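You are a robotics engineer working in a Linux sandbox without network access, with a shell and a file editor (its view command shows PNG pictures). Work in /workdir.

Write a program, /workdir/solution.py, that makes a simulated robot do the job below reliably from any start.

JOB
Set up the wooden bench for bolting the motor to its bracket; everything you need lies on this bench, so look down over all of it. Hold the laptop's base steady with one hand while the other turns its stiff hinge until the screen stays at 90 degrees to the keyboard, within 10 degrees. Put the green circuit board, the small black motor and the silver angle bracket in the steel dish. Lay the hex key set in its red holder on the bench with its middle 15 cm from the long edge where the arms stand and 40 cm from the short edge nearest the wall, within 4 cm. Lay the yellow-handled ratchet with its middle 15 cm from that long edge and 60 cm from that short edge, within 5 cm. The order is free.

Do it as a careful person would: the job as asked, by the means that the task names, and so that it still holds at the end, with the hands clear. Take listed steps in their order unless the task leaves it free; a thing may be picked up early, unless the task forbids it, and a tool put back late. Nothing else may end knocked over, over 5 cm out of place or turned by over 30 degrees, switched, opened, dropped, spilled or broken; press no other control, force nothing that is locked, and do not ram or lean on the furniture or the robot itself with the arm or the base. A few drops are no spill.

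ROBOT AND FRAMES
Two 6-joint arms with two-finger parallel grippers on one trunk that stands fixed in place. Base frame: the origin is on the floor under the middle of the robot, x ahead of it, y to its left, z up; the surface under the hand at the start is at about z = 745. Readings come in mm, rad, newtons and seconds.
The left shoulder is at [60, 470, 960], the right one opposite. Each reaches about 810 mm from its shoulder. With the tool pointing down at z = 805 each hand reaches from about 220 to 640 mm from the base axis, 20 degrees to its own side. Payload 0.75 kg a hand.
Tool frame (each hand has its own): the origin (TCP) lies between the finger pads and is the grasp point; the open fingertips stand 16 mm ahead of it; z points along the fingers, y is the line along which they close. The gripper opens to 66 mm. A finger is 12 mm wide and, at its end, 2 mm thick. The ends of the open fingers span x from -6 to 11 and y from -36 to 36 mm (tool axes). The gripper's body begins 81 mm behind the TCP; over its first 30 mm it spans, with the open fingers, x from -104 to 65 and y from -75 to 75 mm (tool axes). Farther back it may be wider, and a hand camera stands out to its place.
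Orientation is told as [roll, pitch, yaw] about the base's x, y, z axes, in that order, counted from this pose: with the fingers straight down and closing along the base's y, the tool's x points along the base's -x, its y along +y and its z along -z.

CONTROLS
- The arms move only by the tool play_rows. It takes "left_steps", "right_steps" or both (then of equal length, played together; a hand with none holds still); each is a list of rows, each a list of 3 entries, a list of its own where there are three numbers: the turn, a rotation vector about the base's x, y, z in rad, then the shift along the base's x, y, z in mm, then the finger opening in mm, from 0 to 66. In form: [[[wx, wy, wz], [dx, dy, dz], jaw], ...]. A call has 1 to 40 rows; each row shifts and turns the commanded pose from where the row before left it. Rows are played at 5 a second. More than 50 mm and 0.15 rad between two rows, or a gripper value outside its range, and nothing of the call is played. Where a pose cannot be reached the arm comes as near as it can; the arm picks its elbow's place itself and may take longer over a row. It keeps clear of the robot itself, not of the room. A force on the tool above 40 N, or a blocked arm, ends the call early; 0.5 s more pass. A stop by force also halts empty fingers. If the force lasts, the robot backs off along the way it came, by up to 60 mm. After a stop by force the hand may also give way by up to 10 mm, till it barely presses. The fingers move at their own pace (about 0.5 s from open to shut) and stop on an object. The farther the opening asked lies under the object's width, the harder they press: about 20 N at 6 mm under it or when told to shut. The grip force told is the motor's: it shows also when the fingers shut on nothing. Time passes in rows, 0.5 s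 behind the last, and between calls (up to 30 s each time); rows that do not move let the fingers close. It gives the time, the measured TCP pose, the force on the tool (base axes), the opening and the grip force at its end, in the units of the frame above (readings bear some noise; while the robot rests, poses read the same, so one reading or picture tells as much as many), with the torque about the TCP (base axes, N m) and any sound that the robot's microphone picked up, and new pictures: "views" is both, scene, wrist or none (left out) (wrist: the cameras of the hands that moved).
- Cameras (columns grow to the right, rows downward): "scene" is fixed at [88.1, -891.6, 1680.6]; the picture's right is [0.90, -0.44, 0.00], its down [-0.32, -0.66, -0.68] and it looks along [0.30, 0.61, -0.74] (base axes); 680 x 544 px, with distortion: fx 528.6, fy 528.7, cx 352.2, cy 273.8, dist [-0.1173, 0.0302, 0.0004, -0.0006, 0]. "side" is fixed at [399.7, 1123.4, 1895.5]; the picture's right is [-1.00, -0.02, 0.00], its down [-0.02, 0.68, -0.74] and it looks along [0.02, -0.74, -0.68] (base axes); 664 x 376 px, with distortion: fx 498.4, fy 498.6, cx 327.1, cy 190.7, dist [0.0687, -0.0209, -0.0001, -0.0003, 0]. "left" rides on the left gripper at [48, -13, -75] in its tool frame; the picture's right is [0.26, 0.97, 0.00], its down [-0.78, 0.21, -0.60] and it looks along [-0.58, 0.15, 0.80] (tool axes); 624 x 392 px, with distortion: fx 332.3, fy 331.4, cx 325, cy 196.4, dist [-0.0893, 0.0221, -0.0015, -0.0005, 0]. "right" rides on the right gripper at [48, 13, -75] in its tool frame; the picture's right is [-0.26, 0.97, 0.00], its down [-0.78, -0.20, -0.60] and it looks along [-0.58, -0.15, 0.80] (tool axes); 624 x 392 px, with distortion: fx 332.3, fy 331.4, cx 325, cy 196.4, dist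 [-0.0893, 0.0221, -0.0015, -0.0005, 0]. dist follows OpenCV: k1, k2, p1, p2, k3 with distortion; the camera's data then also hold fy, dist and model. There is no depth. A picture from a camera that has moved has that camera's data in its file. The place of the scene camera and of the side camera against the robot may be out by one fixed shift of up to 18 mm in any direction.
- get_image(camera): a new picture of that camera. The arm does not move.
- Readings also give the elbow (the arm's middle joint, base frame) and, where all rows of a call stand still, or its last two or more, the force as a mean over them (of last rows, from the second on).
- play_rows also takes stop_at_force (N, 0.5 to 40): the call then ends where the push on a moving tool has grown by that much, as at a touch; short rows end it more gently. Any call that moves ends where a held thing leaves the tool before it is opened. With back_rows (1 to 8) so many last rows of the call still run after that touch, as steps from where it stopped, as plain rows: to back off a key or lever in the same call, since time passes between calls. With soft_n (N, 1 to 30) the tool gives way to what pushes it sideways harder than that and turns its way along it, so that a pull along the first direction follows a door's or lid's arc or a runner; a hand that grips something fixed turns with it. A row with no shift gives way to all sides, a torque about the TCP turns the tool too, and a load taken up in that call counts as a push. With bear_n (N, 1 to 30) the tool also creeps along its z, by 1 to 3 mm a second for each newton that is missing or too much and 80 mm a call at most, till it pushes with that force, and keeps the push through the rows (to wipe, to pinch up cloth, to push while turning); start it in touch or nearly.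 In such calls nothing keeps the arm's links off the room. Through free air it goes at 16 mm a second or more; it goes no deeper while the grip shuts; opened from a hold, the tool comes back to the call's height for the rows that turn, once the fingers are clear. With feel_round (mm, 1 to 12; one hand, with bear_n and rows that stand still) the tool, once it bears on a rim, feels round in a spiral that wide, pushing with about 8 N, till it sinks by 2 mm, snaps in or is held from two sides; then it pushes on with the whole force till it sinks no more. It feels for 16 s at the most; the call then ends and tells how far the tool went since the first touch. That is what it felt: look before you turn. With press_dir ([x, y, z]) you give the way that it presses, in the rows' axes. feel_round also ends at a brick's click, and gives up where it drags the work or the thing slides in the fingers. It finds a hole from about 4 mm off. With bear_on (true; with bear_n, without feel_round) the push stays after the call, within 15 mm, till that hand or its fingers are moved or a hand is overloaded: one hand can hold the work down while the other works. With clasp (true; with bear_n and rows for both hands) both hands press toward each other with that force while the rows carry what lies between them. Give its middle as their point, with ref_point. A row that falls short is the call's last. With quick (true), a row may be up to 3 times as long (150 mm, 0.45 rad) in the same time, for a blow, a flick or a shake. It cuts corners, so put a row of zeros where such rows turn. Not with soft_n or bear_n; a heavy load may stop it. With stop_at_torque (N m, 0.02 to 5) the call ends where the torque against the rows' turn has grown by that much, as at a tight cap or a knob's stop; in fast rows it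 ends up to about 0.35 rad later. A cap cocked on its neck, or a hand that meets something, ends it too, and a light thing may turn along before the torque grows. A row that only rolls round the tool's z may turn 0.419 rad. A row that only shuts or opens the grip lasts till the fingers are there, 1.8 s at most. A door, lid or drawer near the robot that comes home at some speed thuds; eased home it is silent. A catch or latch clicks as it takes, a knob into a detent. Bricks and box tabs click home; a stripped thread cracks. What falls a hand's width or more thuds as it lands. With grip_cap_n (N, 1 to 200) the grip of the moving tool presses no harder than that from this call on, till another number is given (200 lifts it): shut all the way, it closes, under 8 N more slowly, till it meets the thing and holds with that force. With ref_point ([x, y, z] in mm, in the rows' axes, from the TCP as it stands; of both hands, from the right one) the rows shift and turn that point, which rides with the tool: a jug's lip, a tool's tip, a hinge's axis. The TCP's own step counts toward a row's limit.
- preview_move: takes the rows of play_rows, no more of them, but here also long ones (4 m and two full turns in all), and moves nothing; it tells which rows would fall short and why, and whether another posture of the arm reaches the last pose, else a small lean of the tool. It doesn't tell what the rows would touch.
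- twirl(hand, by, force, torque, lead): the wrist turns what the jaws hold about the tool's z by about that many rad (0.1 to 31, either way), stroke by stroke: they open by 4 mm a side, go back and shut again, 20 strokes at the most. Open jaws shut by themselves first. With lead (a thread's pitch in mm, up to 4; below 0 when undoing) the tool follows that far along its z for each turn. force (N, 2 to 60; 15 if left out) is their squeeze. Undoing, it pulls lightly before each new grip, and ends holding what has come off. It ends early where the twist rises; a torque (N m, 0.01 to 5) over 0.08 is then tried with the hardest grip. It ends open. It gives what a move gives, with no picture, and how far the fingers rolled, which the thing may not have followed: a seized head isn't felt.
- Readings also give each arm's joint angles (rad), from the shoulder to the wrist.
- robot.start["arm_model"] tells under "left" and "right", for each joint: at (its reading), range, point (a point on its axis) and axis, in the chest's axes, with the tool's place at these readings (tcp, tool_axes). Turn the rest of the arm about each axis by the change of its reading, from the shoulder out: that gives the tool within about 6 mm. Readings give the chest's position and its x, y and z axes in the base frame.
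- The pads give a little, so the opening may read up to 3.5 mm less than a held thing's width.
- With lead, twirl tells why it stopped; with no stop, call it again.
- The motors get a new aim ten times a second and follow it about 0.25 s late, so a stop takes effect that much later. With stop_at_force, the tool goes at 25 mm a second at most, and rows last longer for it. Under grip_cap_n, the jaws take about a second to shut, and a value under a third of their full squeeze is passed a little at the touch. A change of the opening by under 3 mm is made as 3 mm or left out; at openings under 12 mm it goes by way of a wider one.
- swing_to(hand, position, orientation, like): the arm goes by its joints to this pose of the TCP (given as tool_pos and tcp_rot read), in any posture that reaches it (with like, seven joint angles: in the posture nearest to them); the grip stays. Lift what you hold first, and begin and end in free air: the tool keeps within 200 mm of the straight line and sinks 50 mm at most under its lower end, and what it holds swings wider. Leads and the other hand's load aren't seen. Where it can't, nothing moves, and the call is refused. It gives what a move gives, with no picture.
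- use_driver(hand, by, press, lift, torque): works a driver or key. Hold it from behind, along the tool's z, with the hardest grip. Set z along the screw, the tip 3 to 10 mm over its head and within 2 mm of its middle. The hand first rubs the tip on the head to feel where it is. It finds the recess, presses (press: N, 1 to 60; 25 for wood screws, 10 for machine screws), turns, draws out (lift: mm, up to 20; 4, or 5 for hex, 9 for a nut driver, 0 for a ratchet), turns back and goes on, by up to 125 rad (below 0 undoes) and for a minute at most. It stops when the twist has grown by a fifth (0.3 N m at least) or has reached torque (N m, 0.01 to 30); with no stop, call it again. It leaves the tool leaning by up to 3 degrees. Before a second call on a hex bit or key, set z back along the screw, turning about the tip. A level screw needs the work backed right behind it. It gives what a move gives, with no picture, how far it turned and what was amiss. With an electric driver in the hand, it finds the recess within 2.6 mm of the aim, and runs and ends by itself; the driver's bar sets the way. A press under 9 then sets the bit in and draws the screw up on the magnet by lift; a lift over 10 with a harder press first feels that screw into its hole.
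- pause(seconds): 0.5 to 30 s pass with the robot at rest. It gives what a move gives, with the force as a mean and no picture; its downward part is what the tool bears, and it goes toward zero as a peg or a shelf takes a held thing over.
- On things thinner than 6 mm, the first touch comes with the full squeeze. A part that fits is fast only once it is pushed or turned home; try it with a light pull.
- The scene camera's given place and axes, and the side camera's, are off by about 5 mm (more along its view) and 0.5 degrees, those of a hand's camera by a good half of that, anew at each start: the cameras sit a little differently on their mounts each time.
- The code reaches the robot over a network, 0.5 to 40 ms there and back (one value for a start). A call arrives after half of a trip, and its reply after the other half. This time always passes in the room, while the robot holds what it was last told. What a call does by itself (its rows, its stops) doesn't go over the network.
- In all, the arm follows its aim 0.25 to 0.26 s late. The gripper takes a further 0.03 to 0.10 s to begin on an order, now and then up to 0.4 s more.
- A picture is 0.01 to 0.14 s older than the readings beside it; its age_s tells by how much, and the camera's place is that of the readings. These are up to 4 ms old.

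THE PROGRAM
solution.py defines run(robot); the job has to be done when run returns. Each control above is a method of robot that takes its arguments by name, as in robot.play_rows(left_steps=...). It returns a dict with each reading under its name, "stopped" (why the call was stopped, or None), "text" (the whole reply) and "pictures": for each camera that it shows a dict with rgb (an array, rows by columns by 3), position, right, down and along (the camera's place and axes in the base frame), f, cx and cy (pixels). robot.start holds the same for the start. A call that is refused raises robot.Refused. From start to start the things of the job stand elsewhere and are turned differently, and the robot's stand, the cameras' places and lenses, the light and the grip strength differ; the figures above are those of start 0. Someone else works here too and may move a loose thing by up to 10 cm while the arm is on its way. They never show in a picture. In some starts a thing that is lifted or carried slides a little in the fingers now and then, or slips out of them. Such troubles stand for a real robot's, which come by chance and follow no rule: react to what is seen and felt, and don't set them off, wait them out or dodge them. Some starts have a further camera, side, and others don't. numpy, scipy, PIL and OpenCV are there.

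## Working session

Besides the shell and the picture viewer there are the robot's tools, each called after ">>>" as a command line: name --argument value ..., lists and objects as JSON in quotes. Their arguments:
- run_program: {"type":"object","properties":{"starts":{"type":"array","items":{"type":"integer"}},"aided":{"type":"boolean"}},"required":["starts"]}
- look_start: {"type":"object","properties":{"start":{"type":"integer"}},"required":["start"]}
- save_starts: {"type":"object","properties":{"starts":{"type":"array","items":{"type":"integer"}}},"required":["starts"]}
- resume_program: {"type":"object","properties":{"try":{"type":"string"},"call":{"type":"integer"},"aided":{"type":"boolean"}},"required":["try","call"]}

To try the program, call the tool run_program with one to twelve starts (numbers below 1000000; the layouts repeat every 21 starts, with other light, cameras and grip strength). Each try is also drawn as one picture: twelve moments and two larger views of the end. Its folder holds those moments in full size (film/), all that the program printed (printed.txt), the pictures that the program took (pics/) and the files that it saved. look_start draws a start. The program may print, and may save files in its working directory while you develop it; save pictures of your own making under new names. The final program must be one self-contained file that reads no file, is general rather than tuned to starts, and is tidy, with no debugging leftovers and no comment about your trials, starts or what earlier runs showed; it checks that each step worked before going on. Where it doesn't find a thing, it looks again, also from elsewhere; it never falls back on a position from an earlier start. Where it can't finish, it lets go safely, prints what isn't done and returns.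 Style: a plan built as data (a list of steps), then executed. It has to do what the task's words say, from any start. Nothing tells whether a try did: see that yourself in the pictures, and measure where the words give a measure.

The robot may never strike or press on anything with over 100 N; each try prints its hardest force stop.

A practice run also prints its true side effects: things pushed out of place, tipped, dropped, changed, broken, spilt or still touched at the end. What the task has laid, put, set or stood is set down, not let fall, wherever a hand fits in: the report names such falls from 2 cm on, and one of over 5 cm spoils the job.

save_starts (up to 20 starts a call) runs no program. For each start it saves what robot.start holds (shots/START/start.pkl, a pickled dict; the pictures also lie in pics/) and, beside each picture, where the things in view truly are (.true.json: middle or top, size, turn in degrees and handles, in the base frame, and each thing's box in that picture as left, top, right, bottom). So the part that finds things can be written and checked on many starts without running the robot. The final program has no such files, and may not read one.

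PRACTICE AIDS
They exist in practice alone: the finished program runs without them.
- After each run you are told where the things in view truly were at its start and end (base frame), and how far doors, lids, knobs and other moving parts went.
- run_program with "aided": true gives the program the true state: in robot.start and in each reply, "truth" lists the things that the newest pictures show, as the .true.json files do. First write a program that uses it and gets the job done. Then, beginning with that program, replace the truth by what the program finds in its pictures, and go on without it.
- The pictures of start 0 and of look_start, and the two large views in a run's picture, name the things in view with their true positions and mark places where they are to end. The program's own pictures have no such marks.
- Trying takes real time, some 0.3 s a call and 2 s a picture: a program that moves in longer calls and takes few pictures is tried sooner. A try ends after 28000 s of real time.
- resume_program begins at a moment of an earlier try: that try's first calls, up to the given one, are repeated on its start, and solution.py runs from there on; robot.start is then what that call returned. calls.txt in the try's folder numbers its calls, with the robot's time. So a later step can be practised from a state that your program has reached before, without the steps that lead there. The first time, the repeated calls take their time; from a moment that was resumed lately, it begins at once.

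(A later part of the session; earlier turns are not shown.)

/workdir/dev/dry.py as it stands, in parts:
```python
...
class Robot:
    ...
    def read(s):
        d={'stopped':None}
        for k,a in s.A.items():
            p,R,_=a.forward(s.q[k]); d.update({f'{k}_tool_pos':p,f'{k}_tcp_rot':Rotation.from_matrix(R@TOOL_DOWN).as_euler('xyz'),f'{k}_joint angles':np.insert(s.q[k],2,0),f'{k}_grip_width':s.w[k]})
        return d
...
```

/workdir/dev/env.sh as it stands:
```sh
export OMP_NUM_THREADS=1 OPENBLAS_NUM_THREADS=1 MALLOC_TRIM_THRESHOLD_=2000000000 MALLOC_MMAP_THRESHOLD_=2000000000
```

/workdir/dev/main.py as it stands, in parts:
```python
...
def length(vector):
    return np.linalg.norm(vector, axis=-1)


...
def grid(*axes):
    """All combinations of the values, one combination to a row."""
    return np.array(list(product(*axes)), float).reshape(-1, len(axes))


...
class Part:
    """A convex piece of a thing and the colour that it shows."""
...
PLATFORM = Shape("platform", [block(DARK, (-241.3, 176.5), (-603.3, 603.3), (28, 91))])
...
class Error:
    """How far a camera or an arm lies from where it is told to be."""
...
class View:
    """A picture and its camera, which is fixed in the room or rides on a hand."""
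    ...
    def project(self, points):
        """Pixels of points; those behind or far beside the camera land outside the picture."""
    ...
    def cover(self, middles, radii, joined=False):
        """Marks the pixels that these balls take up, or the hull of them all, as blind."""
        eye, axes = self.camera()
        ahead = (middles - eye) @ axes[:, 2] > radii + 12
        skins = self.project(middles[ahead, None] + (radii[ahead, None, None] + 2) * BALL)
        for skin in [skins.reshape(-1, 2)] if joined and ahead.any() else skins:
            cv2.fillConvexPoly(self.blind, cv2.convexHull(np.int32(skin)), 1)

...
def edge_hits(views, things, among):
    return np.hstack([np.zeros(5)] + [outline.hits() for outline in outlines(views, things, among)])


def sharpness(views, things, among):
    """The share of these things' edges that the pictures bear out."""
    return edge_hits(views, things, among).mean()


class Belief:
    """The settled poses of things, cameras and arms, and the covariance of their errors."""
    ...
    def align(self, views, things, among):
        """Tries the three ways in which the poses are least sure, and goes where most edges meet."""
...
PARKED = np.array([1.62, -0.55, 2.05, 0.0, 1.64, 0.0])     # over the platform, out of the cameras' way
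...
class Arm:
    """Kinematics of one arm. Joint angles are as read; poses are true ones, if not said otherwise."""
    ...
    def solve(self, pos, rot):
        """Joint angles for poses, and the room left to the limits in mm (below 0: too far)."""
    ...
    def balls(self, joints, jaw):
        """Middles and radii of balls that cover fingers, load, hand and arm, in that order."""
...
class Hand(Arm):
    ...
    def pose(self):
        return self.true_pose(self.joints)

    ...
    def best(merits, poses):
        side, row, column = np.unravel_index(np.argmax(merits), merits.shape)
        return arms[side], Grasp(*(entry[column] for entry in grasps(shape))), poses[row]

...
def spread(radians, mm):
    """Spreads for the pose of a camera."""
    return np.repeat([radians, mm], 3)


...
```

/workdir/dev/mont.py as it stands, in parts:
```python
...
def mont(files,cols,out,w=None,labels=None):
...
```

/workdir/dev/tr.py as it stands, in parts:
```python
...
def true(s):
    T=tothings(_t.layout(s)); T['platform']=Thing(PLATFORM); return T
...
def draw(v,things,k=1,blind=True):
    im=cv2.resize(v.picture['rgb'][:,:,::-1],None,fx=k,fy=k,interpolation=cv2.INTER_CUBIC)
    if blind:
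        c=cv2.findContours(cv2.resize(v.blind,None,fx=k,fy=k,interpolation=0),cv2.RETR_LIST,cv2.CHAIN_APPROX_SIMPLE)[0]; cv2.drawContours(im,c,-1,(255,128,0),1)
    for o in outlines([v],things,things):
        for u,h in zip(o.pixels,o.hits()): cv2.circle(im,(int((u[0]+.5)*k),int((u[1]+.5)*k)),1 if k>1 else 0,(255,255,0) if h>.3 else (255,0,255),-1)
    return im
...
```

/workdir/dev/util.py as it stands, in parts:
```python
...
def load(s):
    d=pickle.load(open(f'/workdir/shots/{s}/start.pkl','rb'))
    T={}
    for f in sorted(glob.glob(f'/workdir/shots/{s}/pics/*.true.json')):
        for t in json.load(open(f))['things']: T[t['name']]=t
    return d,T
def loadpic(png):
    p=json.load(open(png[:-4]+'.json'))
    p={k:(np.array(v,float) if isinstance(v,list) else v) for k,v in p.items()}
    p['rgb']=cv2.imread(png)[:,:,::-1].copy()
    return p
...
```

View /workdir/dev/m.png

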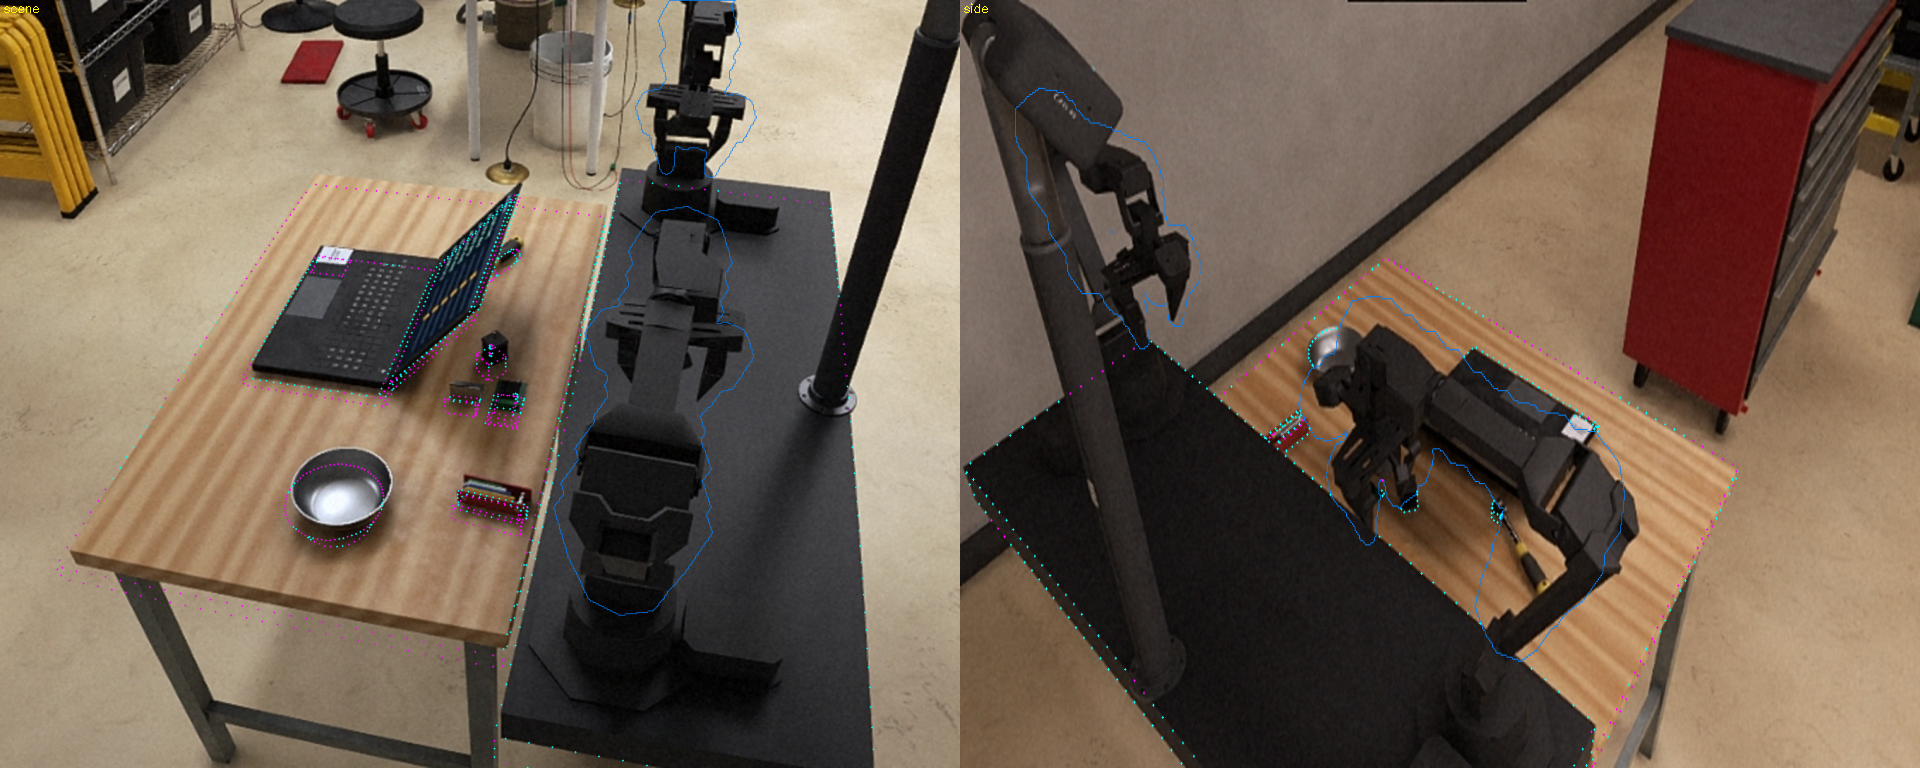

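```bash
cd /workdir/dev && . ./env.sh && cat util.py | head -30; cat > pf.py <<'E'
from tr import *
import main,re,json
from sh import Fake
def pics(d):
    out={}
    for c in('scene','side'):
        fs=[f for f in sorted(glob.glob(f'{d}/pics/*_{c}.png')) if not f.split('/')[-1].startswith('000')]
        if fs and int(fs[0].split('/')[-1][:3])<9: out[c]=fs[0]
    return out
def mk(p):
    v=View(p,Error(6))
    for s in('left','right'):
        m,r=Arm(s).balls(PARKED,66); v.cover(m,r+6)
    return v
old=Part.edges_seen
def outline_only(self,eye):
    facing=self.edge_planes[...,:3]@eye+self.edge_planes[...,3]>0
    return facing.any(1)&~facing.all(1) if self is PLATFORM.parts[0] else old(self,eye)
def fit(v,P,rot=.01):
    v.mount.pose=np.zeros(6)
    Belief({v.mount:spread(rot,0)}).align([v],P,P); Belief({v.mount:spread(.008,10)}).fit([v],P,P,(8,6,4,3))
    return v.mount.pose.copy()
pts=grid([300,500,700],[-400,0,300],[745])
def hit(v,px):
    q=pts.copy()
    for _ in range(4):
        J=np.stack([v.project(q+e)-v.project(q) for e in np.eye(3)[:2]],-1); q[:,:2]+=np.linalg.solve(J,(px-v.project(q))[...,None])[...,0]
    return (q-pts)[:,:2].mean(0)
ds=sorted(glob.glob('../runs/02[3-9]_*')+glob.glob('../runs/03[0-6]_*'))[int(sys.argv[1])::2]
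for d in ds:
    s=int(d.split('start')[1]); T=true(s%21); P=[T['platform']]; A=list(T.values()); big=[T[k] for k in('platform','bench','laptop','dish')]
    for c,f in pics(d).items():
        v=mk(loadpic(f[:-4]) if 0 else dict(json.load(open(f[:-4]+'.json')),rgb=cv2.imread(f)[:,:,::-1].copy()))
        Part.edges_seen=old; a=fit(v,P)
        Part.edges_seen=outline_only; b=fit(v,P); b2=fit(v,P,.014)
        Part.edges_seen=old; best=[]
        for m in (a,b,0*a):
            v.mount.pose=m.copy(); Belief({v.mount:spread(.008,0)}).align([v],big,A); Belief({v.mount:spread(.008,10)}).fit([v],big,A,(8,6,4,3)); best.append((sharpness([v],big,A),v.mount.pose.copy()))
        sh,v.mount.pose=max(best,key=lambda x:x[0]); px=v.project(pts); es=[]
        for m in(0*a,a,b,b2): v.mount.pose=m; es.append(length(hit(v,px)))
        print(d[8:],c,f'{sh:.2f}',*[f'{e:.1f}' for e in es],flush=True)
E
(timeout 550 python pf.py 0 > pfa.txt 2>&1 & timeout 550 python pf.py 1 > pfb.txt 2>&1; wait); tail -3 pfa.txt; cat pfa.txt pfb.txt | awk 'NF==7{n++;for(i=4;i<8;i++)s[i]+=$i; if($5>8||$6>8||$7>8)print} END{print n,s[4]/n,s[5]/n,s[6]/n,s[7]/n}'
```

```text
import cv2,json,glob,pickle,numpy as np
def load(s):
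    d=pickle.load(open(f'/workdir/shots/{s}/start.pkl','rb'))
    T={}
    for f in sorted(glob.glob(f'/workdir/shots/{s}/pics/*.true.json')):
        for t in json.load(open(f))['things']: T[t['name']]=t
    return d,T
def loadpic(png):
    p=json.load(open(png[:-4]+'.json'))
    p={k:(np.array(v,float) if isinstance(v,list) else v) for k,v in p.items()}
    p['rgb']=cv2.imread(png)[:,:,::-1].copy()
    return p
def proj(p,X):
    X=np.asarray(X,float)-p['position']
    z=X@p['along']; x=X@p['right']/z; y=X@p['down']/z
    k1,k2,p1,p2,k3=p['dist']; r=x*x+y*y; c=1+k1*r+k2*r*r+k3*r**3
    xd=x*c+2*p1*x*y+p2*(r+2*x*x); yd=y*c+p1*(r+2*y*y)+2*p2*x*y
    return np.stack([p['f']*xd+p['cx'],p['fy']*yd+p['cy']],-1)
def ortho(p,z=745,x0=50,x1=1000,y0=-800,y1=800,res=2.):
    # image: up = +x, left = +y
    xs=np.arange(x1,x0,-res); ys=np.arange(y1,y0,-res)
    X=np.stack(list(np.meshgrid(xs,ys,indexing='ij'))+[np.full((len(xs),len(ys)),z)],-1)
    uv=proj(p,X).astype(np.float32)
    return cv2.remap(p['rgb'],uv[...,0],uv[...,1],cv2.INTER_CUBIC)
036_start349 side 0.71 15.7 3.4 3.4 3.3
036_start416 scene 0.67 18.1 3.0 3.2 3.2
036_start416 side 0.72 13.8 3.2 3.7 4.0
023_start208 side 0.55 14.4 10.0 10.2 9.9
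025_start237 scene 0.57 41.0 8.7 8.3 6.3
026_start269 side 0.71 5.8 9.2 8.9 8.9
028_start288 side 0.66 40.9 49.3 49.3 49.4
032_start500010 side 0.60 12.7 17.6 17.6 17.3
035_start333 scene 0.74 23.8 20.9 1.4 1.5
026_start274 scene 0.74 17.9 8.1 6.6 6.6
027_start280 side 0.68 14.9 4.0 5.2 9.2
027_start290 side 0.73 13.3 18.1 11.0 11.0
031_start307 scene 0.71 23.9 9.3 2.5 2.5
032_start500007 side 0.76 11.2 17.6 17.6 17.6
032_start500009 side 0.61 19.3 9.4 9.3 8.7
036_start342 scene 0.75 28.8 36.1 41.9 42.0
242 14.3 3.1405 2.86983 2.90661
```

```bash
cd /workdir/dev && . ./env.sh && python - <<'E'
s=open('pf.py').read()
s=s.replace("def fit(v,P,rot=.01):","def fit(v,P,rot=.01,y=0):").replace(".align([v],P,P); Belief({v.mount:spread(.008,10)})",".align([v],P,P)\n    if y: Belief({v.mount:y*np.eye(6)[4]}).align([v],P,P)\n    Belief({v.mount:spread(.008,10)})")
s=s.replace("a=fit(v,P)\n","a=fit(v,P); a2=fit(v,P,.01,20)\n").replace("b=fit(v,P); b2=fit(v,P,.014)","b=fit(v,P,.01,20); b2=fit(v,P,.014,20)").replace("for m in(0*a,a,b,b2)","for m in(a,a2,b,b2)")
open('pf.py','w').write(s)
E
(timeout 550 python pf.py 0 > pfa.txt 2>&1 & timeout 550 python pf.py 1 > pfb.txt 2>&1; wait); cat pfa.txt pfb.txt | awk 'NF==7{n++;for(i=4;i<8;i++)s[i]+=$i; if($4>8||$5>8||$6>8||$7>8)print} END{print n,s[4]/n,s[5]/n,s[6]/n,s[7]/n}'
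```

```text
023_start208 side 0.55 10.0 10.0 10.2 9.9
025_start237 scene 0.57 8.7 8.7 8.3 6.3
026_start269 side 0.71 9.2 9.2 8.9 8.9
028_start288 side 0.66 49.3 49.3 49.3 49.4
032_start500010 side 0.60 17.6 17.6 17.6 17.3
035_start333 scene 0.74 20.9 4.2 1.4 1.5
023_start207 scene 0.76 0.9 0.9 0.8 9.4
026_start274 scene 0.74 8.1 8.1 6.6 6.6
027_start290 side 0.73 18.1 18.1 11.0 11.0
031_start307 scene 0.71 9.3 9.3 2.5 2.5
032_start500007 side 0.76 17.6 17.6 17.6 17.6
032_start500009 side 0.61 9.4 9.4 9.3 8.7
036_start342 scene 0.75 36.1 36.1 41.9 42.0
242 3.13388 3.05826 2.8719 2.95331
```

```bash
cd /workdir/dev && . ./env.sh && cat > pg.py <<'E'
exec(open('pf.py').read().split("ds=sorted")[0])
ims=[];lab=[]
for d,c in(('036_start342','scene'),('028_start288','side'),('032_start500010','side'),('032_start500007','side')):
    T=true(int(d.split('start')[1])%21); P=[T['platform']]; f=pics('../runs/'+d)[c]
    v=mk(loadpic(f)); ims.append(draw(v,P+[T['bench']],2)); lab.append(d+' raw')
    Part.edges_seen=outline_only; m=fit(v,P,.01,20); print(d,np.degrees(m[:3]),m[3:]); ims.append(draw(v,P+[T['bench']],2)); lab.append(d)
mont(ims,4,'m.png',500,lab)
E
python pg.py
```

```text
036_start342 [-0.4 -0.1 -0.1] [ 1.3 -1.3 -6.3]
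028_start288 [ 0.1 -0.4 -0.1] [1.3 0.4 1.6]
032_start500010 [ 0.  -0.3  0.1] [0.3 0.5 1. ]
032_start500007 [-0.1 -0.   0.2] [ 1.5 -0.8 -1.5]
```

View /workdir/dev/m.png

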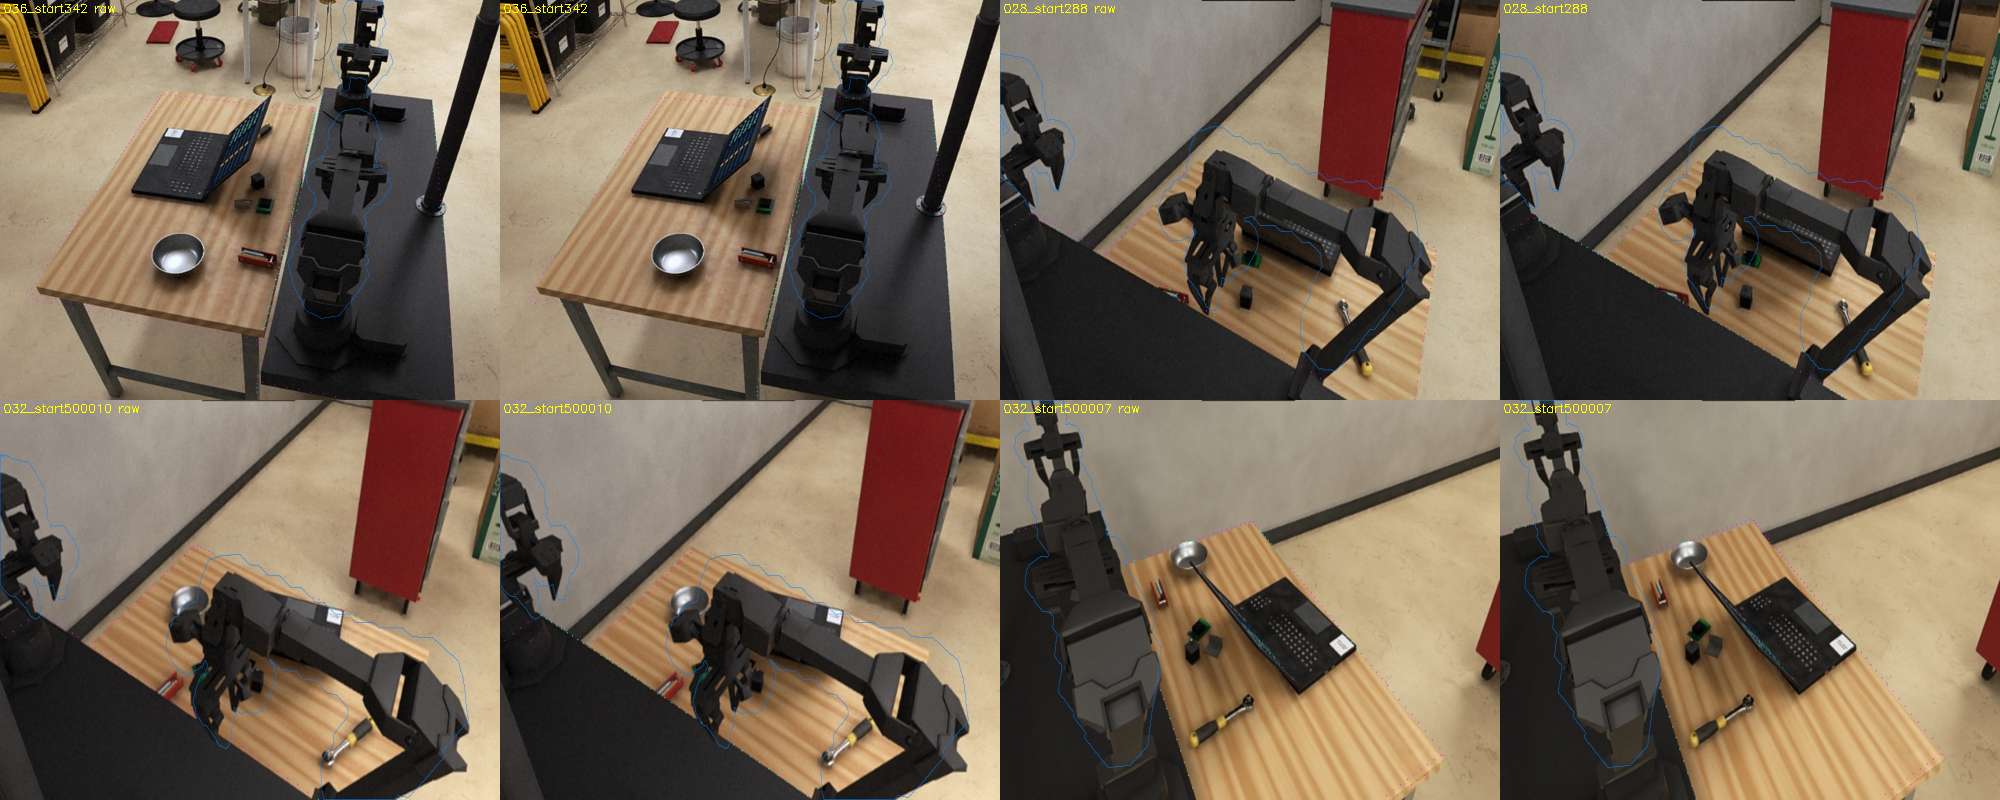

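```bash
cd /workdir/dev && . ./env.sh && python - <<'E'
s=open('pf.py').read()
s=s.replace("pts=grid(","""def multi(v,P,ys=(0,-22,22),bias=3):
    c=[]
    for y in ys:
        v.mount.pose=np.zeros(6); b=Belief({v.mount:spread(.008,10)})
        v.mount.pose=y*np.eye(6)[4]; Belief({v.mount:spread(.01,0)}).align([v],P,P)
        b.fit([v],P,P,(8,6,4,3))
        c.append(((edge_hits([v],P,P)-.3).sum()-bias*(y!=0),v.mount.pose.copy()))
    return max(c,key=lambda x:x[0])[1]
pts=grid(""")
s=s.replace("a2=fit(v,P,.01,20)","a2=multi(v,P)").replace("b=fit(v,P,.01,20); b2=fit(v,P,.014,20)","b=multi(v,P); b2=multi(v,P,(0,))")
open('pf.py','w').write(s)
E
(timeout 550 python pf.py 0 > pfa.txt 2>&1 & timeout 550 python pf.py 1 > pfb.txt 2>&1; wait); cat pfa.txt pfb.txt | awk 'NF==7{n++;for(i=4;i<8;i++)s[i]+=$i; if($4>7||$5>7||$6>7||$7>7)print} END{print n,s[4]/n,s[5]/n,s[6]/n,s[7]/n}'
```

```text
023_start208 side 0.55 10.0 11.2 11.7 11.7
024_start212 side 0.68 7.7 3.3 3.6 3.6
025_start237 scene 0.59 8.8 3.7 4.5 4.5
026_start269 side 0.71 9.2 8.0 8.9 8.9
027_start283 scene 0.62 7.2 7.9 6.2 6.2
027_start283 side 0.80 7.9 9.4 7.9 7.9
028_start288 side 0.66 49.3 47.6 47.6 47.6
032_start500010 side 0.62 42.9 41.0 41.0 41.0
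035_start333 scene 0.74 20.9 2.1 1.4 1.4
026_start274 scene 0.74 8.1 8.1 6.6 6.6
027_start290 side 0.73 18.1 12.6 11.0 11.0
031_start305 side 0.79 7.1 5.9 5.5 5.5
031_start307 scene 0.71 9.3 9.3 2.5 2.5
031_start309 side 0.69 7.2 9.6 9.6 9.6
032_start500007 side 0.76 17.6 17.6 17.6 17.6
032_start500009 side 0.63 13.5 13.8 7.7 14.4
036_start342 scene 0.74 36.2 3.0 2.7 30.3
242 3.27975 2.64421 2.43802 2.59215
```

```bash
cd /workdir; cmp solution.py dev/solution_036.py && echo same; cmp solution.py dev/main.py && echo same_main; wc solution.py; ls src dev; cat dev/pf.py
```

```text
same
same_main
 1907 11019 90354 solution.py
dev:
__pycache__
a.txt
a1.py
a2.py
b.txt
b1.py
b2.py
b3.py
b4.py
b5.py
b6.py
b7.py
build.sh
cams4.pkl
cl.py
colours.pkl
d0.txt
d1.txt
diag.py
dry.py
dry_a.txt
dry_b.txt
ed.py
env.sh
exp1.py
exp2.py
exp3.py
f1.py
f2.py
f3.py
f4.py
f5.py
faults_014_start4.pkl
faults_015_start1.pkl
faults_015_start2.pkl
faults_015_start3.pkl
faults_015_start5.pkl
fits.pkl
fits0.pkl
fits1.pkl
fixedcams.pkl
g1.py
g2.py
g3.py
g4.py
held.py
j1.py
j10.py
j11.py
j11_0.pkl
j11_1.pkl
j12.py
j13.py
j2.py
j3.py
j3_0.pkl
j3_0.txt
j3_1.pkl
j3_1.txt
j4.py
j5.py
j6.py
j6_0.txt
j6_1.txt
j7.py
j8.py
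j9.py
k1.py
k2.py
k3.py
k4.py
k5.py
k6.py
k7.py
kin.py
l1.py
l2.py
l3.py
l4.py
l5.py
l6.py
lids
m.png
m1.py
m2.png
m2.py
m3.py
m4.py
m5.py
main.py
mc.py
mca.txt
mcb.txt
mem.py
mont.py
o0.pkl
o1.pkl
o1.txt
o2.txt
p1.py
p2.py
pf.py
pfa.txt
pfb.txt
pg.py
q1.py
q2.py
q2.txt
q3.py
q3a.txt
q3b.txt
q4.py
q5.py
r1.py
r2.py
rapid.py
sh.py
slim.py
solution_023.py
solution_024.py
solution_027.py
solution_030.py
solution_036.py
stub.py
stub_drop.py
stub_res.py
surveys
sv.py
syn.py
syn_a.txt
syn_b.txt
t1.py
t2.py
t3.py
t4.py
t5.py
t6.py
t7.py
t8.py
t9.py
top.py
tr.py
truth.py
truthlist.py
util.py
v1.py
v10.py
v10r.py
v11.py
v12.py
v12r.py
v13.py
v2.py
v20.py
v21.py
v3.py
v4.py
v5.py
v6.py
v7.py
v8.py
v9.py

src:
a_base.py
b_shapes.py
c_view.py
d_arm.py
e_lid.py
f_moves.py
g_world.py
h_skills.py
i_plan.py
from tr import *
import main,re,json
from sh import Fake
def pics(d):
    out={}
    for c in('scene','side'):
        fs=[f for f in sorted(glob.glob(f'{d}/pics/*_{c}.png')) if not f.split('/')[-1].startswith('000')]
        if fs and int(fs[0].split('/')[-1][:3])<9: out[c]=fs[0]
    return out
def mk(p):
    v=View(p,Error(6))
    for s in('left','right'):
        m,r=Arm(s).balls(PARKED,66); v.cover(m,r+6)
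    return v
old=Part.edges_seen
def outline_only(self,eye):
    facing=self.edge_planes[...,:3]@eye+self.edge_planes[...,3]>0
    return facing.any(1)&~facing.all(1) if self is PLATFORM.parts[0] else old(self,eye)
def fit(v,P,rot=.01,y=0):
    v.mount.pose=np.zeros(6)
    Belief({v.mount:spread(rot,0)}).align([v],P,P)
    if y: Belief({v.mount:y*np.eye(6)[4]}).align([v],P,P)
    Belief({v.mount:spread(.008,10)}).fit([v],P,P,(8,6,4,3))
    return v.mount.pose.copy()
def multi(v,P,ys=(0,-22,22),bias=3):
    c=[]
    for y in ys:
        v.mount.pose=np.zeros(6); b=Belief({v.mount:spread(.008,10)})
        v.mount.pose=y*np.eye(6)[4]; Belief({v.mount:spread(.01,0)}).align([v],P,P)
        b.fit([v],P,P,(8,6,4,3))
        c.append(((edge_hits([v],P,P)-.3).sum()-bias*(y!=0),v.mount.pose.copy()))
    return max(c,key=lambda x:x[0])[1]
pts=grid([300,500,700],[-400,0,300],[745])
def hit(v,px):
    q=pts.copy()
    for _ in range(4):
        J=np.stack([v.project(q+e)-v.project(q) for e in np.eye(3)[:2]],-1); q[:,:2]+=np.linalg.solve(J,(px-v.project(q))[...,None])[...,0]
    return (q-pts)[:,:2].mean(0)
ds=sorted(glob.glob('../runs/02[3-9]_*')+glob.glob('../runs/03[0-6]_*'))[int(sys.argv[1])::2]
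for d in ds:
    s=int(d.split('start')[1]); T=true(s%21); P=[T['platform']]; A=list(T.values()); big=[T[k] for k in('platform','bench','laptop','dish')]
    for c,f in pics(d).items():
        v=mk(loadpic(f[:-4]) if 0 else dict(json.load(open(f[:-4]+'.json')),rgb=cv2.imread(f)[:,:,::-1].copy()))
        Part.edges_seen=old; a=fit(v,P); a2=multi(v,P)
        Part.edges_seen=outline_only; b=multi(v,P); b2=multi(v,P,(0,))
        Part.edges_seen=old; best=[]
        for m in (a,b,0*a):
            v.mount.pose=m.copy(); Belief({v.mount:spread(.008,0)}).align([v],big,A); Belief({v.mount:spread(.008,10)}).fit([v],big,A,(8,6,4,3)); best.append((sharpness([v],big,A),v.mount.pose.copy()))
        sh,v.mount.pose=max(best,key=lambda x:x[0]); px=v.project(pts); es=[]
        for m in(a,a2,b,b2): v.mount.pose=m; es.append(length(hit(v,px)))
        print(d[8:],c,f'{sh:.2f}',*[f'{e:.1f}' for e in es],flush=True)
```

```bash
cd /workdir; cat src/g_world.py
```

```text
# ------------------------------------------------------------------ what the robot knows of the bench

LOOSE = (DISH, HEX_KEYS, BOARD, RATCHET, MOTOR, BRACKET)
CONVINCING = (0.42, 0.32, 0.2)      # the merit a picture must give a find, in each round of looking
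UNEXPLORED = solid((180, -1500, 0), (1500, 1500, 1015))


def spread(radians, mm):
    """Spreads for the pose of a camera."""
    return np.repeat([radians, mm], 3)


class Workplace:
    """The two hands, and the things as the pictures have last shown them."""

    def __init__(self, robot):
        self.robot = robot
        readings = dict(robot.start)
        self.hands = [Hand(robot, side, readings) for side in ("left", "right")]
        self.things = {PLATFORM.name: Thing(PLATFORM)}
        self.contents = {}      # what lies in the dish, with poses counted from its middle
        self.mounts = {}        # of the fixed cameras
        self.lost = {}          # where things were that have to be looked for again
        self.blanks = []        # close pictures that did not show what they should have
        self.home = None        # where the laptop stood, if it has had to be slid
        self.belief = Belief({})
        for hand in self.hands:
            self.belief.admit(hand.fault, hand.fault_covariance())
        self.sights = {hand: self.hand_view(hand, robot.start) for hand in self.hands}

    def __getitem__(self, shape):
        return self.things[shape.name]

    def __contains__(self, shape):
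        return shape.name in self.things or shape.name in self.contents

    def note(self, thing, mm=5.0):
        self.forget(thing.shape)
        self.lost.pop(thing.shape.name, None)
        if on_dish(thing.pose):
            self.contents[thing.shape.name] = Thing(thing.shape, thing.pose - self.dish_place)
        else:
            self.things[thing.shape.name] = thing
            self.belief.admit(thing, np.diag(leeway(thing.shape, mm) ** 2))

    def forget(self, shape):
        self.contents.pop(shape.name, None)
        self.belief.drop(self.things.pop(shape.name, None))

    def lose(self, shape, place):
        self.forget(shape)
        self.lost[shape.name] = place[:2]

    @property
    def dish_place(self):
        return self[DISH].pose * [1, 1, 0, 0, 0]

    def in_dish(self, name):
        return Thing(self.contents[name].shape, self.contents[name].pose + self.dish_place)

    def known(self, *without):
        names = [shape.name for shape in without]
        return [thing for name, thing in self.things.items() if name not in names]

    def solids(self, *without):
        things = self.known(*without) + [self.in_dish(name) for name in self.contents if DISH in self]
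        return [one for thing in things for one in thing.solids()] + [UNEXPLORED] * (LAPTOP not in self)

    def other(self, hand):
        return self.hands[hand is self.hands[0]]

    def obstacles(self, hand):
        """What a hand must keep clear of; a load may tip and hang lower than it was taken."""
        other, loose = self.other(hand), self.solids(PLATFORM, BENCH, LAPTOP) if len(hand.load) else []
        taller = [one._replace(middle=one.middle + 22 * UP) for one in loose]
        return self.solids() + taller + other.as_solids(other.joints, other.width)

    def park(self, *hands):
        for hand in hands or self.hands:
            if np.abs(hand.joints - PARKED).max() > 0.1:
                hand.travel(PARKED, self.obstacles(hand))

    # ---- pictures

    def covered(self, view):
        for hand in self.hands:
            middles, radii = hand.balls(hand.joints, hand.width)
            load = slice(FINGER_BALLS, FINGER_BALLS + len(hand.load))
            view.cover(middles, radii + 6 * (view.fault is None))
            view.cover(middles[load], radii[load], joined=True)
        return view

    def hand_view(self, hand, reply=None):
        """A picture of the hand's camera, whose place on the hand is set right by the fingers."""
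        view = View((reply or self.robot.get_image(camera=hand.side))["pictures"][hand.side], hand.mount, hand)
        if hand.width > OPEN - 1 and hand.mount_merit.max() < 7:
            hand.mount_merit += finger_contrast(view)
            hand.mount.pose[3:] = MOUNT_SHIFTS[hand.mount_merit.argmax()]
        self.belief.loosen(hand.fault, FAULT_DRIFT)
        for thing in self.known(PLATFORM, BENCH, LAPTOP):
            self.belief.loosen(thing, leeway(thing.shape, 0.6))
        return self.covered(view)

    def fixed_view(self, name):
        """A picture of a fixed camera, whose place is set right by the robot's own platform."""
        mount, platform = self.mounts.get(name, Error(6)), [self[PLATFORM]]
        view = self.covered(View(self.robot.get_image(camera=name)["pictures"][name], mount))
        if name not in self.mounts:
            Belief({mount: spread(0.01, 0)}).align([view], platform, platform)
            Belief({mount: spread(0.008, 10)}).fit([view], platform, platform, (8, 6, 4, 3))
            self.mounts[name] = mount
            self.belief.admit(mount, np.diag(spread(0.004, 4) ** 2))
        self.belief.loosen(mount, spread(0.0005, 0.5))
        return view

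    def fixed_views(self):
        return [self.fixed_view(name) for name in ("scene", "side") if name in self.robot.start["pictures"]]

    def calibrate(self, hand):
        """Learns from the hand's picture of known things how its readings are out; None if not."""
        def hits(belief):
            belief.revert()
            belief.align([view], known, known)
            belief.fit([view], known, known, (12, 9, 7, 5, 4, 3))
            return edge_hits([view], known, known)

        view, known = self.hand_view(hand), self.known()
        refined, fresh = self.belief.fork(), self.belief.fork()
        hand.fault.pose = np.zeros_like(hand.fault.pose)        # what was learned before may be wrong
        fresh.admit(hand.fault, hand.fault_covariance())
        refined_hits, fresh_hits = hits(refined), hits(fresh)
        margin = 0.1 + 15 / len(fresh_hits)                     # few edges can meet by chance
        if fresh_hits.mean() > max(0.5, refined_hits.mean() + margin):
            self.belief = fresh
        elif refined_hits.mean() > 0.3:
            self.belief = refined
        else:
            view = None
        self.belief.revert()
        return view

    def overview(self, hand, spots, wanted):
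        """Takes the hand to where its camera sees most of the wanted spots."""
        self.park(self.other(hand))
        out, toward, high, spin = grid((200, 280, 360, 440), hand.sign * rad(range(-15, 91, 15)),
                                       (1010, 1090), rad(range(-160, 161, 20))).T
        pos = hand.shoulder * [1, 1, 0] + np.c_[out * np.cos(toward), out * np.sin(toward), high]
        rot = leaning(0 * out, toward, spin)
        joints, slack = hand.solve(pos, rot)
        free = np.flatnonzero((slack > 5) & (hand.clearance(joints, OPEN, self.obstacles(hand)) > 45))
        if not len(free):
            raise Trouble(f"no place for the {hand.side} hand to look from")
        sight, tall = self.sights[hand], self.known(BENCH, *LOOSE)
        origin, axes = sight.carrier()
        eyes = pos + rot @ sight.eye
        worth = np.array([sight.shows(sight.project(origin + (spots - pos[i]) @ rot[i] @ axes.T))
                          * np.all([thing.met(spots, eyes[i]).min(0) > 1 for thing in tall], 0)
                          * ((eyes[i, 2] - BENCH_Z) / length(spots - eyes[i])).clip(max=0.8) ** 2
                          for i in free])
        best = (worth @ wanted).argmax()
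        wanted *= 1 - 1.2 * worth[best]
        hand.jaw = OPEN
        hand.travel(joints[free[best]], self.obstacles(hand))

    # ---- finding things

    def find_furniture(self, views):
        """Finds the bench and the laptop; what the fixed cameras do not show, the hands look for."""
        rim = self[PLATFORM].points(6) + BENCH_Z * UP
        for view in views:
            view.cover(rim, np.full(len(rim), 8))
        ahead = grid(range(200, 900, 30), range(-600, 601, 30), [BENCH_Z])
        wanted = np.ones(len(ahead))
        for shape, reach in ((BENCH, (200, 350)), (LAPTOP, (350, 520))):
            middle = self[BENCH].pose[:3] if shape is LAPTOP else (540, 0, 0)
            for hand in self.hands * 2:
                fit, thing = locate(views, shape, middle, reach, self.known(shape))[0]
                if fit > 0.1:
                    break
                self.overview(hand, ahead, wanted)
                views.append(self.hand_view(hand))
            else:
                raise Stuck(f"the {shape.name} is not to be seen")
            self.note(thing, 10)
            self.belief.fit(views, [thing], self.known(), (6, 5, 4, 3))
            self.belief.loosen(thing, leeway(shape, 3) * [1, 1, 0, 0.2, 0.3])
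        self.measure(LAPTOP)

    def find_loose(self, views, shapes, least):
        """Finds these things on the bench; the motor and the bracket can pass for each other."""
        def rated(fit, thing, known):
            Belief({thing: leeway(thing.shape, 6)}).fit(views, [thing], known + [thing], (4, 3))
            return credit(views, fit, thing, known), thing

        def find(order, known):
            finds = []
            for shape in order:
                matches = locate(views, shape, self[BENCH].pose[:3] - [50, 0, 0], (330, 560), known)
                merit, thing = max((rated(*match, known) for match in matches), key=itemgetter(0))
                if merit > least * max(2, len(outlines(views, [thing], known + [thing]))):
                    finds.append((merit, thing))
                    known = known + [thing]
            return finds

        alike = [shape for shape in shapes if shape is MOTOR or shape is BRACKET]
        for _, thing in find(shapes[:len(shapes) - len(alike)], self.known()):
            self.note(thing)
        orders = [find(order, self.known()) for order in permutations(alike)]
        for _, thing in max(orders, key=lambda finds: sum(merit for merit, _ in finds)):
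            self.note(thing)

    def doubt(self, views):
        """Gives up the places of things that these pictures do not bear out."""
        for thing in self.known(PLATFORM, BENCH, LAPTOP):
            known = self.known(thing.shape)
            fit, match = search(views, thing.shape, [thing.pose], known, 3, 6)[0]
            if credit(views, fit, match, known) < 0.3 * len(outlines(views, [thing], self.known())):
                self.lose(thing.shape, thing.pose)

    def missing(self, shapes):
        return [shape for shape in shapes if shape not in self]

    def survey(self, rounds=3):
        """Looks over the bench from more and more places till everything is found."""
        self.park()
        views = self.fixed_views() + self.blanks
        if LAPTOP not in self:
            self.find_furniture(views)
        middle, axes = frame(self[BENCH].pose)
        spots = middle + grid(range(-305, 306, 30), range(-505, 506, 30), [10]) @ axes.T
        wanted = 1.0 * (np.min([length(spots - hand.shoulder) for hand in self.hands], 0) < 780)
        for place in self.lost.values():
            wanted[length(spots[:, :2] - place) < 110] *= 12
        for least in CONVINCING[:rounds]:
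            for hand in self.hands:
                for _ in range(3):
                    self.overview(hand, spots, wanted)
                    if view := self.calibrate(hand):
                        views.append(view)
                        break
            self.doubt(views)
            self.find_loose(views, self.missing(LOOSE), least)
            if not self.missing(LOOSE):
                return

    def need(self, *shapes):
        """Makes sure that the places of these things are known."""
        if self.missing(shapes + LOOSE):
            self.survey()
        for shape in self.missing(shapes):
            raise Stuck(f"the {shape.name} is not to be seen")

    def correct(self, views, found, others):
        """Settles a thing where it has been found again, and with it the cameras and the others."""
        thing = self[found.shape]
        off = found.pose - thing.pose
        off[YAW] = wrap(off[YAW], rad(thing.shape.period))
        self.belief.loosen(thing, 0.7 * np.abs(off))
        thing.pose = thing.pose + off
        self.belief.fit(views, others + [thing], self.known(), (9, 7, 5, 4, 3))

    def inspect(self, hand, shape):
        """Finds a thing afresh in the hand's own picture, and so relative to the fingers."""
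        view = self.hand_view(hand)
        self.belief.align([view], self.known(), self.known())
        merit, found = recognise(view, self[shape], 115, self.known(shape))
        if merit < 0.6:
            self.belief.revert()
            self.lose(shape, self[shape].pose)
            self.blanks.append(view)
            raise Trouble(f"the {shape.name} is not where it was")
        self.correct([view], found, self.known(shape))
        return view

    def measure(self, shape):
        """Finds a thing afresh near its last place with the fixed cameras; returns its pose."""
        views, known, poses = self.fixed_views(), self.known(shape), self[shape].pose[None]
        fit, found = locate(views, shape, poses[0, :3], 120, known)[0]
        if shape is LAPTOP:
            poses = np.vstack([poses, varied(poses[0] * [1, 1, 1, 1, 0], [0], np.arange(45, 136, 3))])
        if fit > 0.25:
            Belief({found: leeway(shape, 6)}).fit(views, [found], known + [found], (6, 4, 3))
            poses = np.vstack([poses, found.pose])
        self.correct(views, likeliest(views, shape, poses, known), [])
        return self[shape].pose
```

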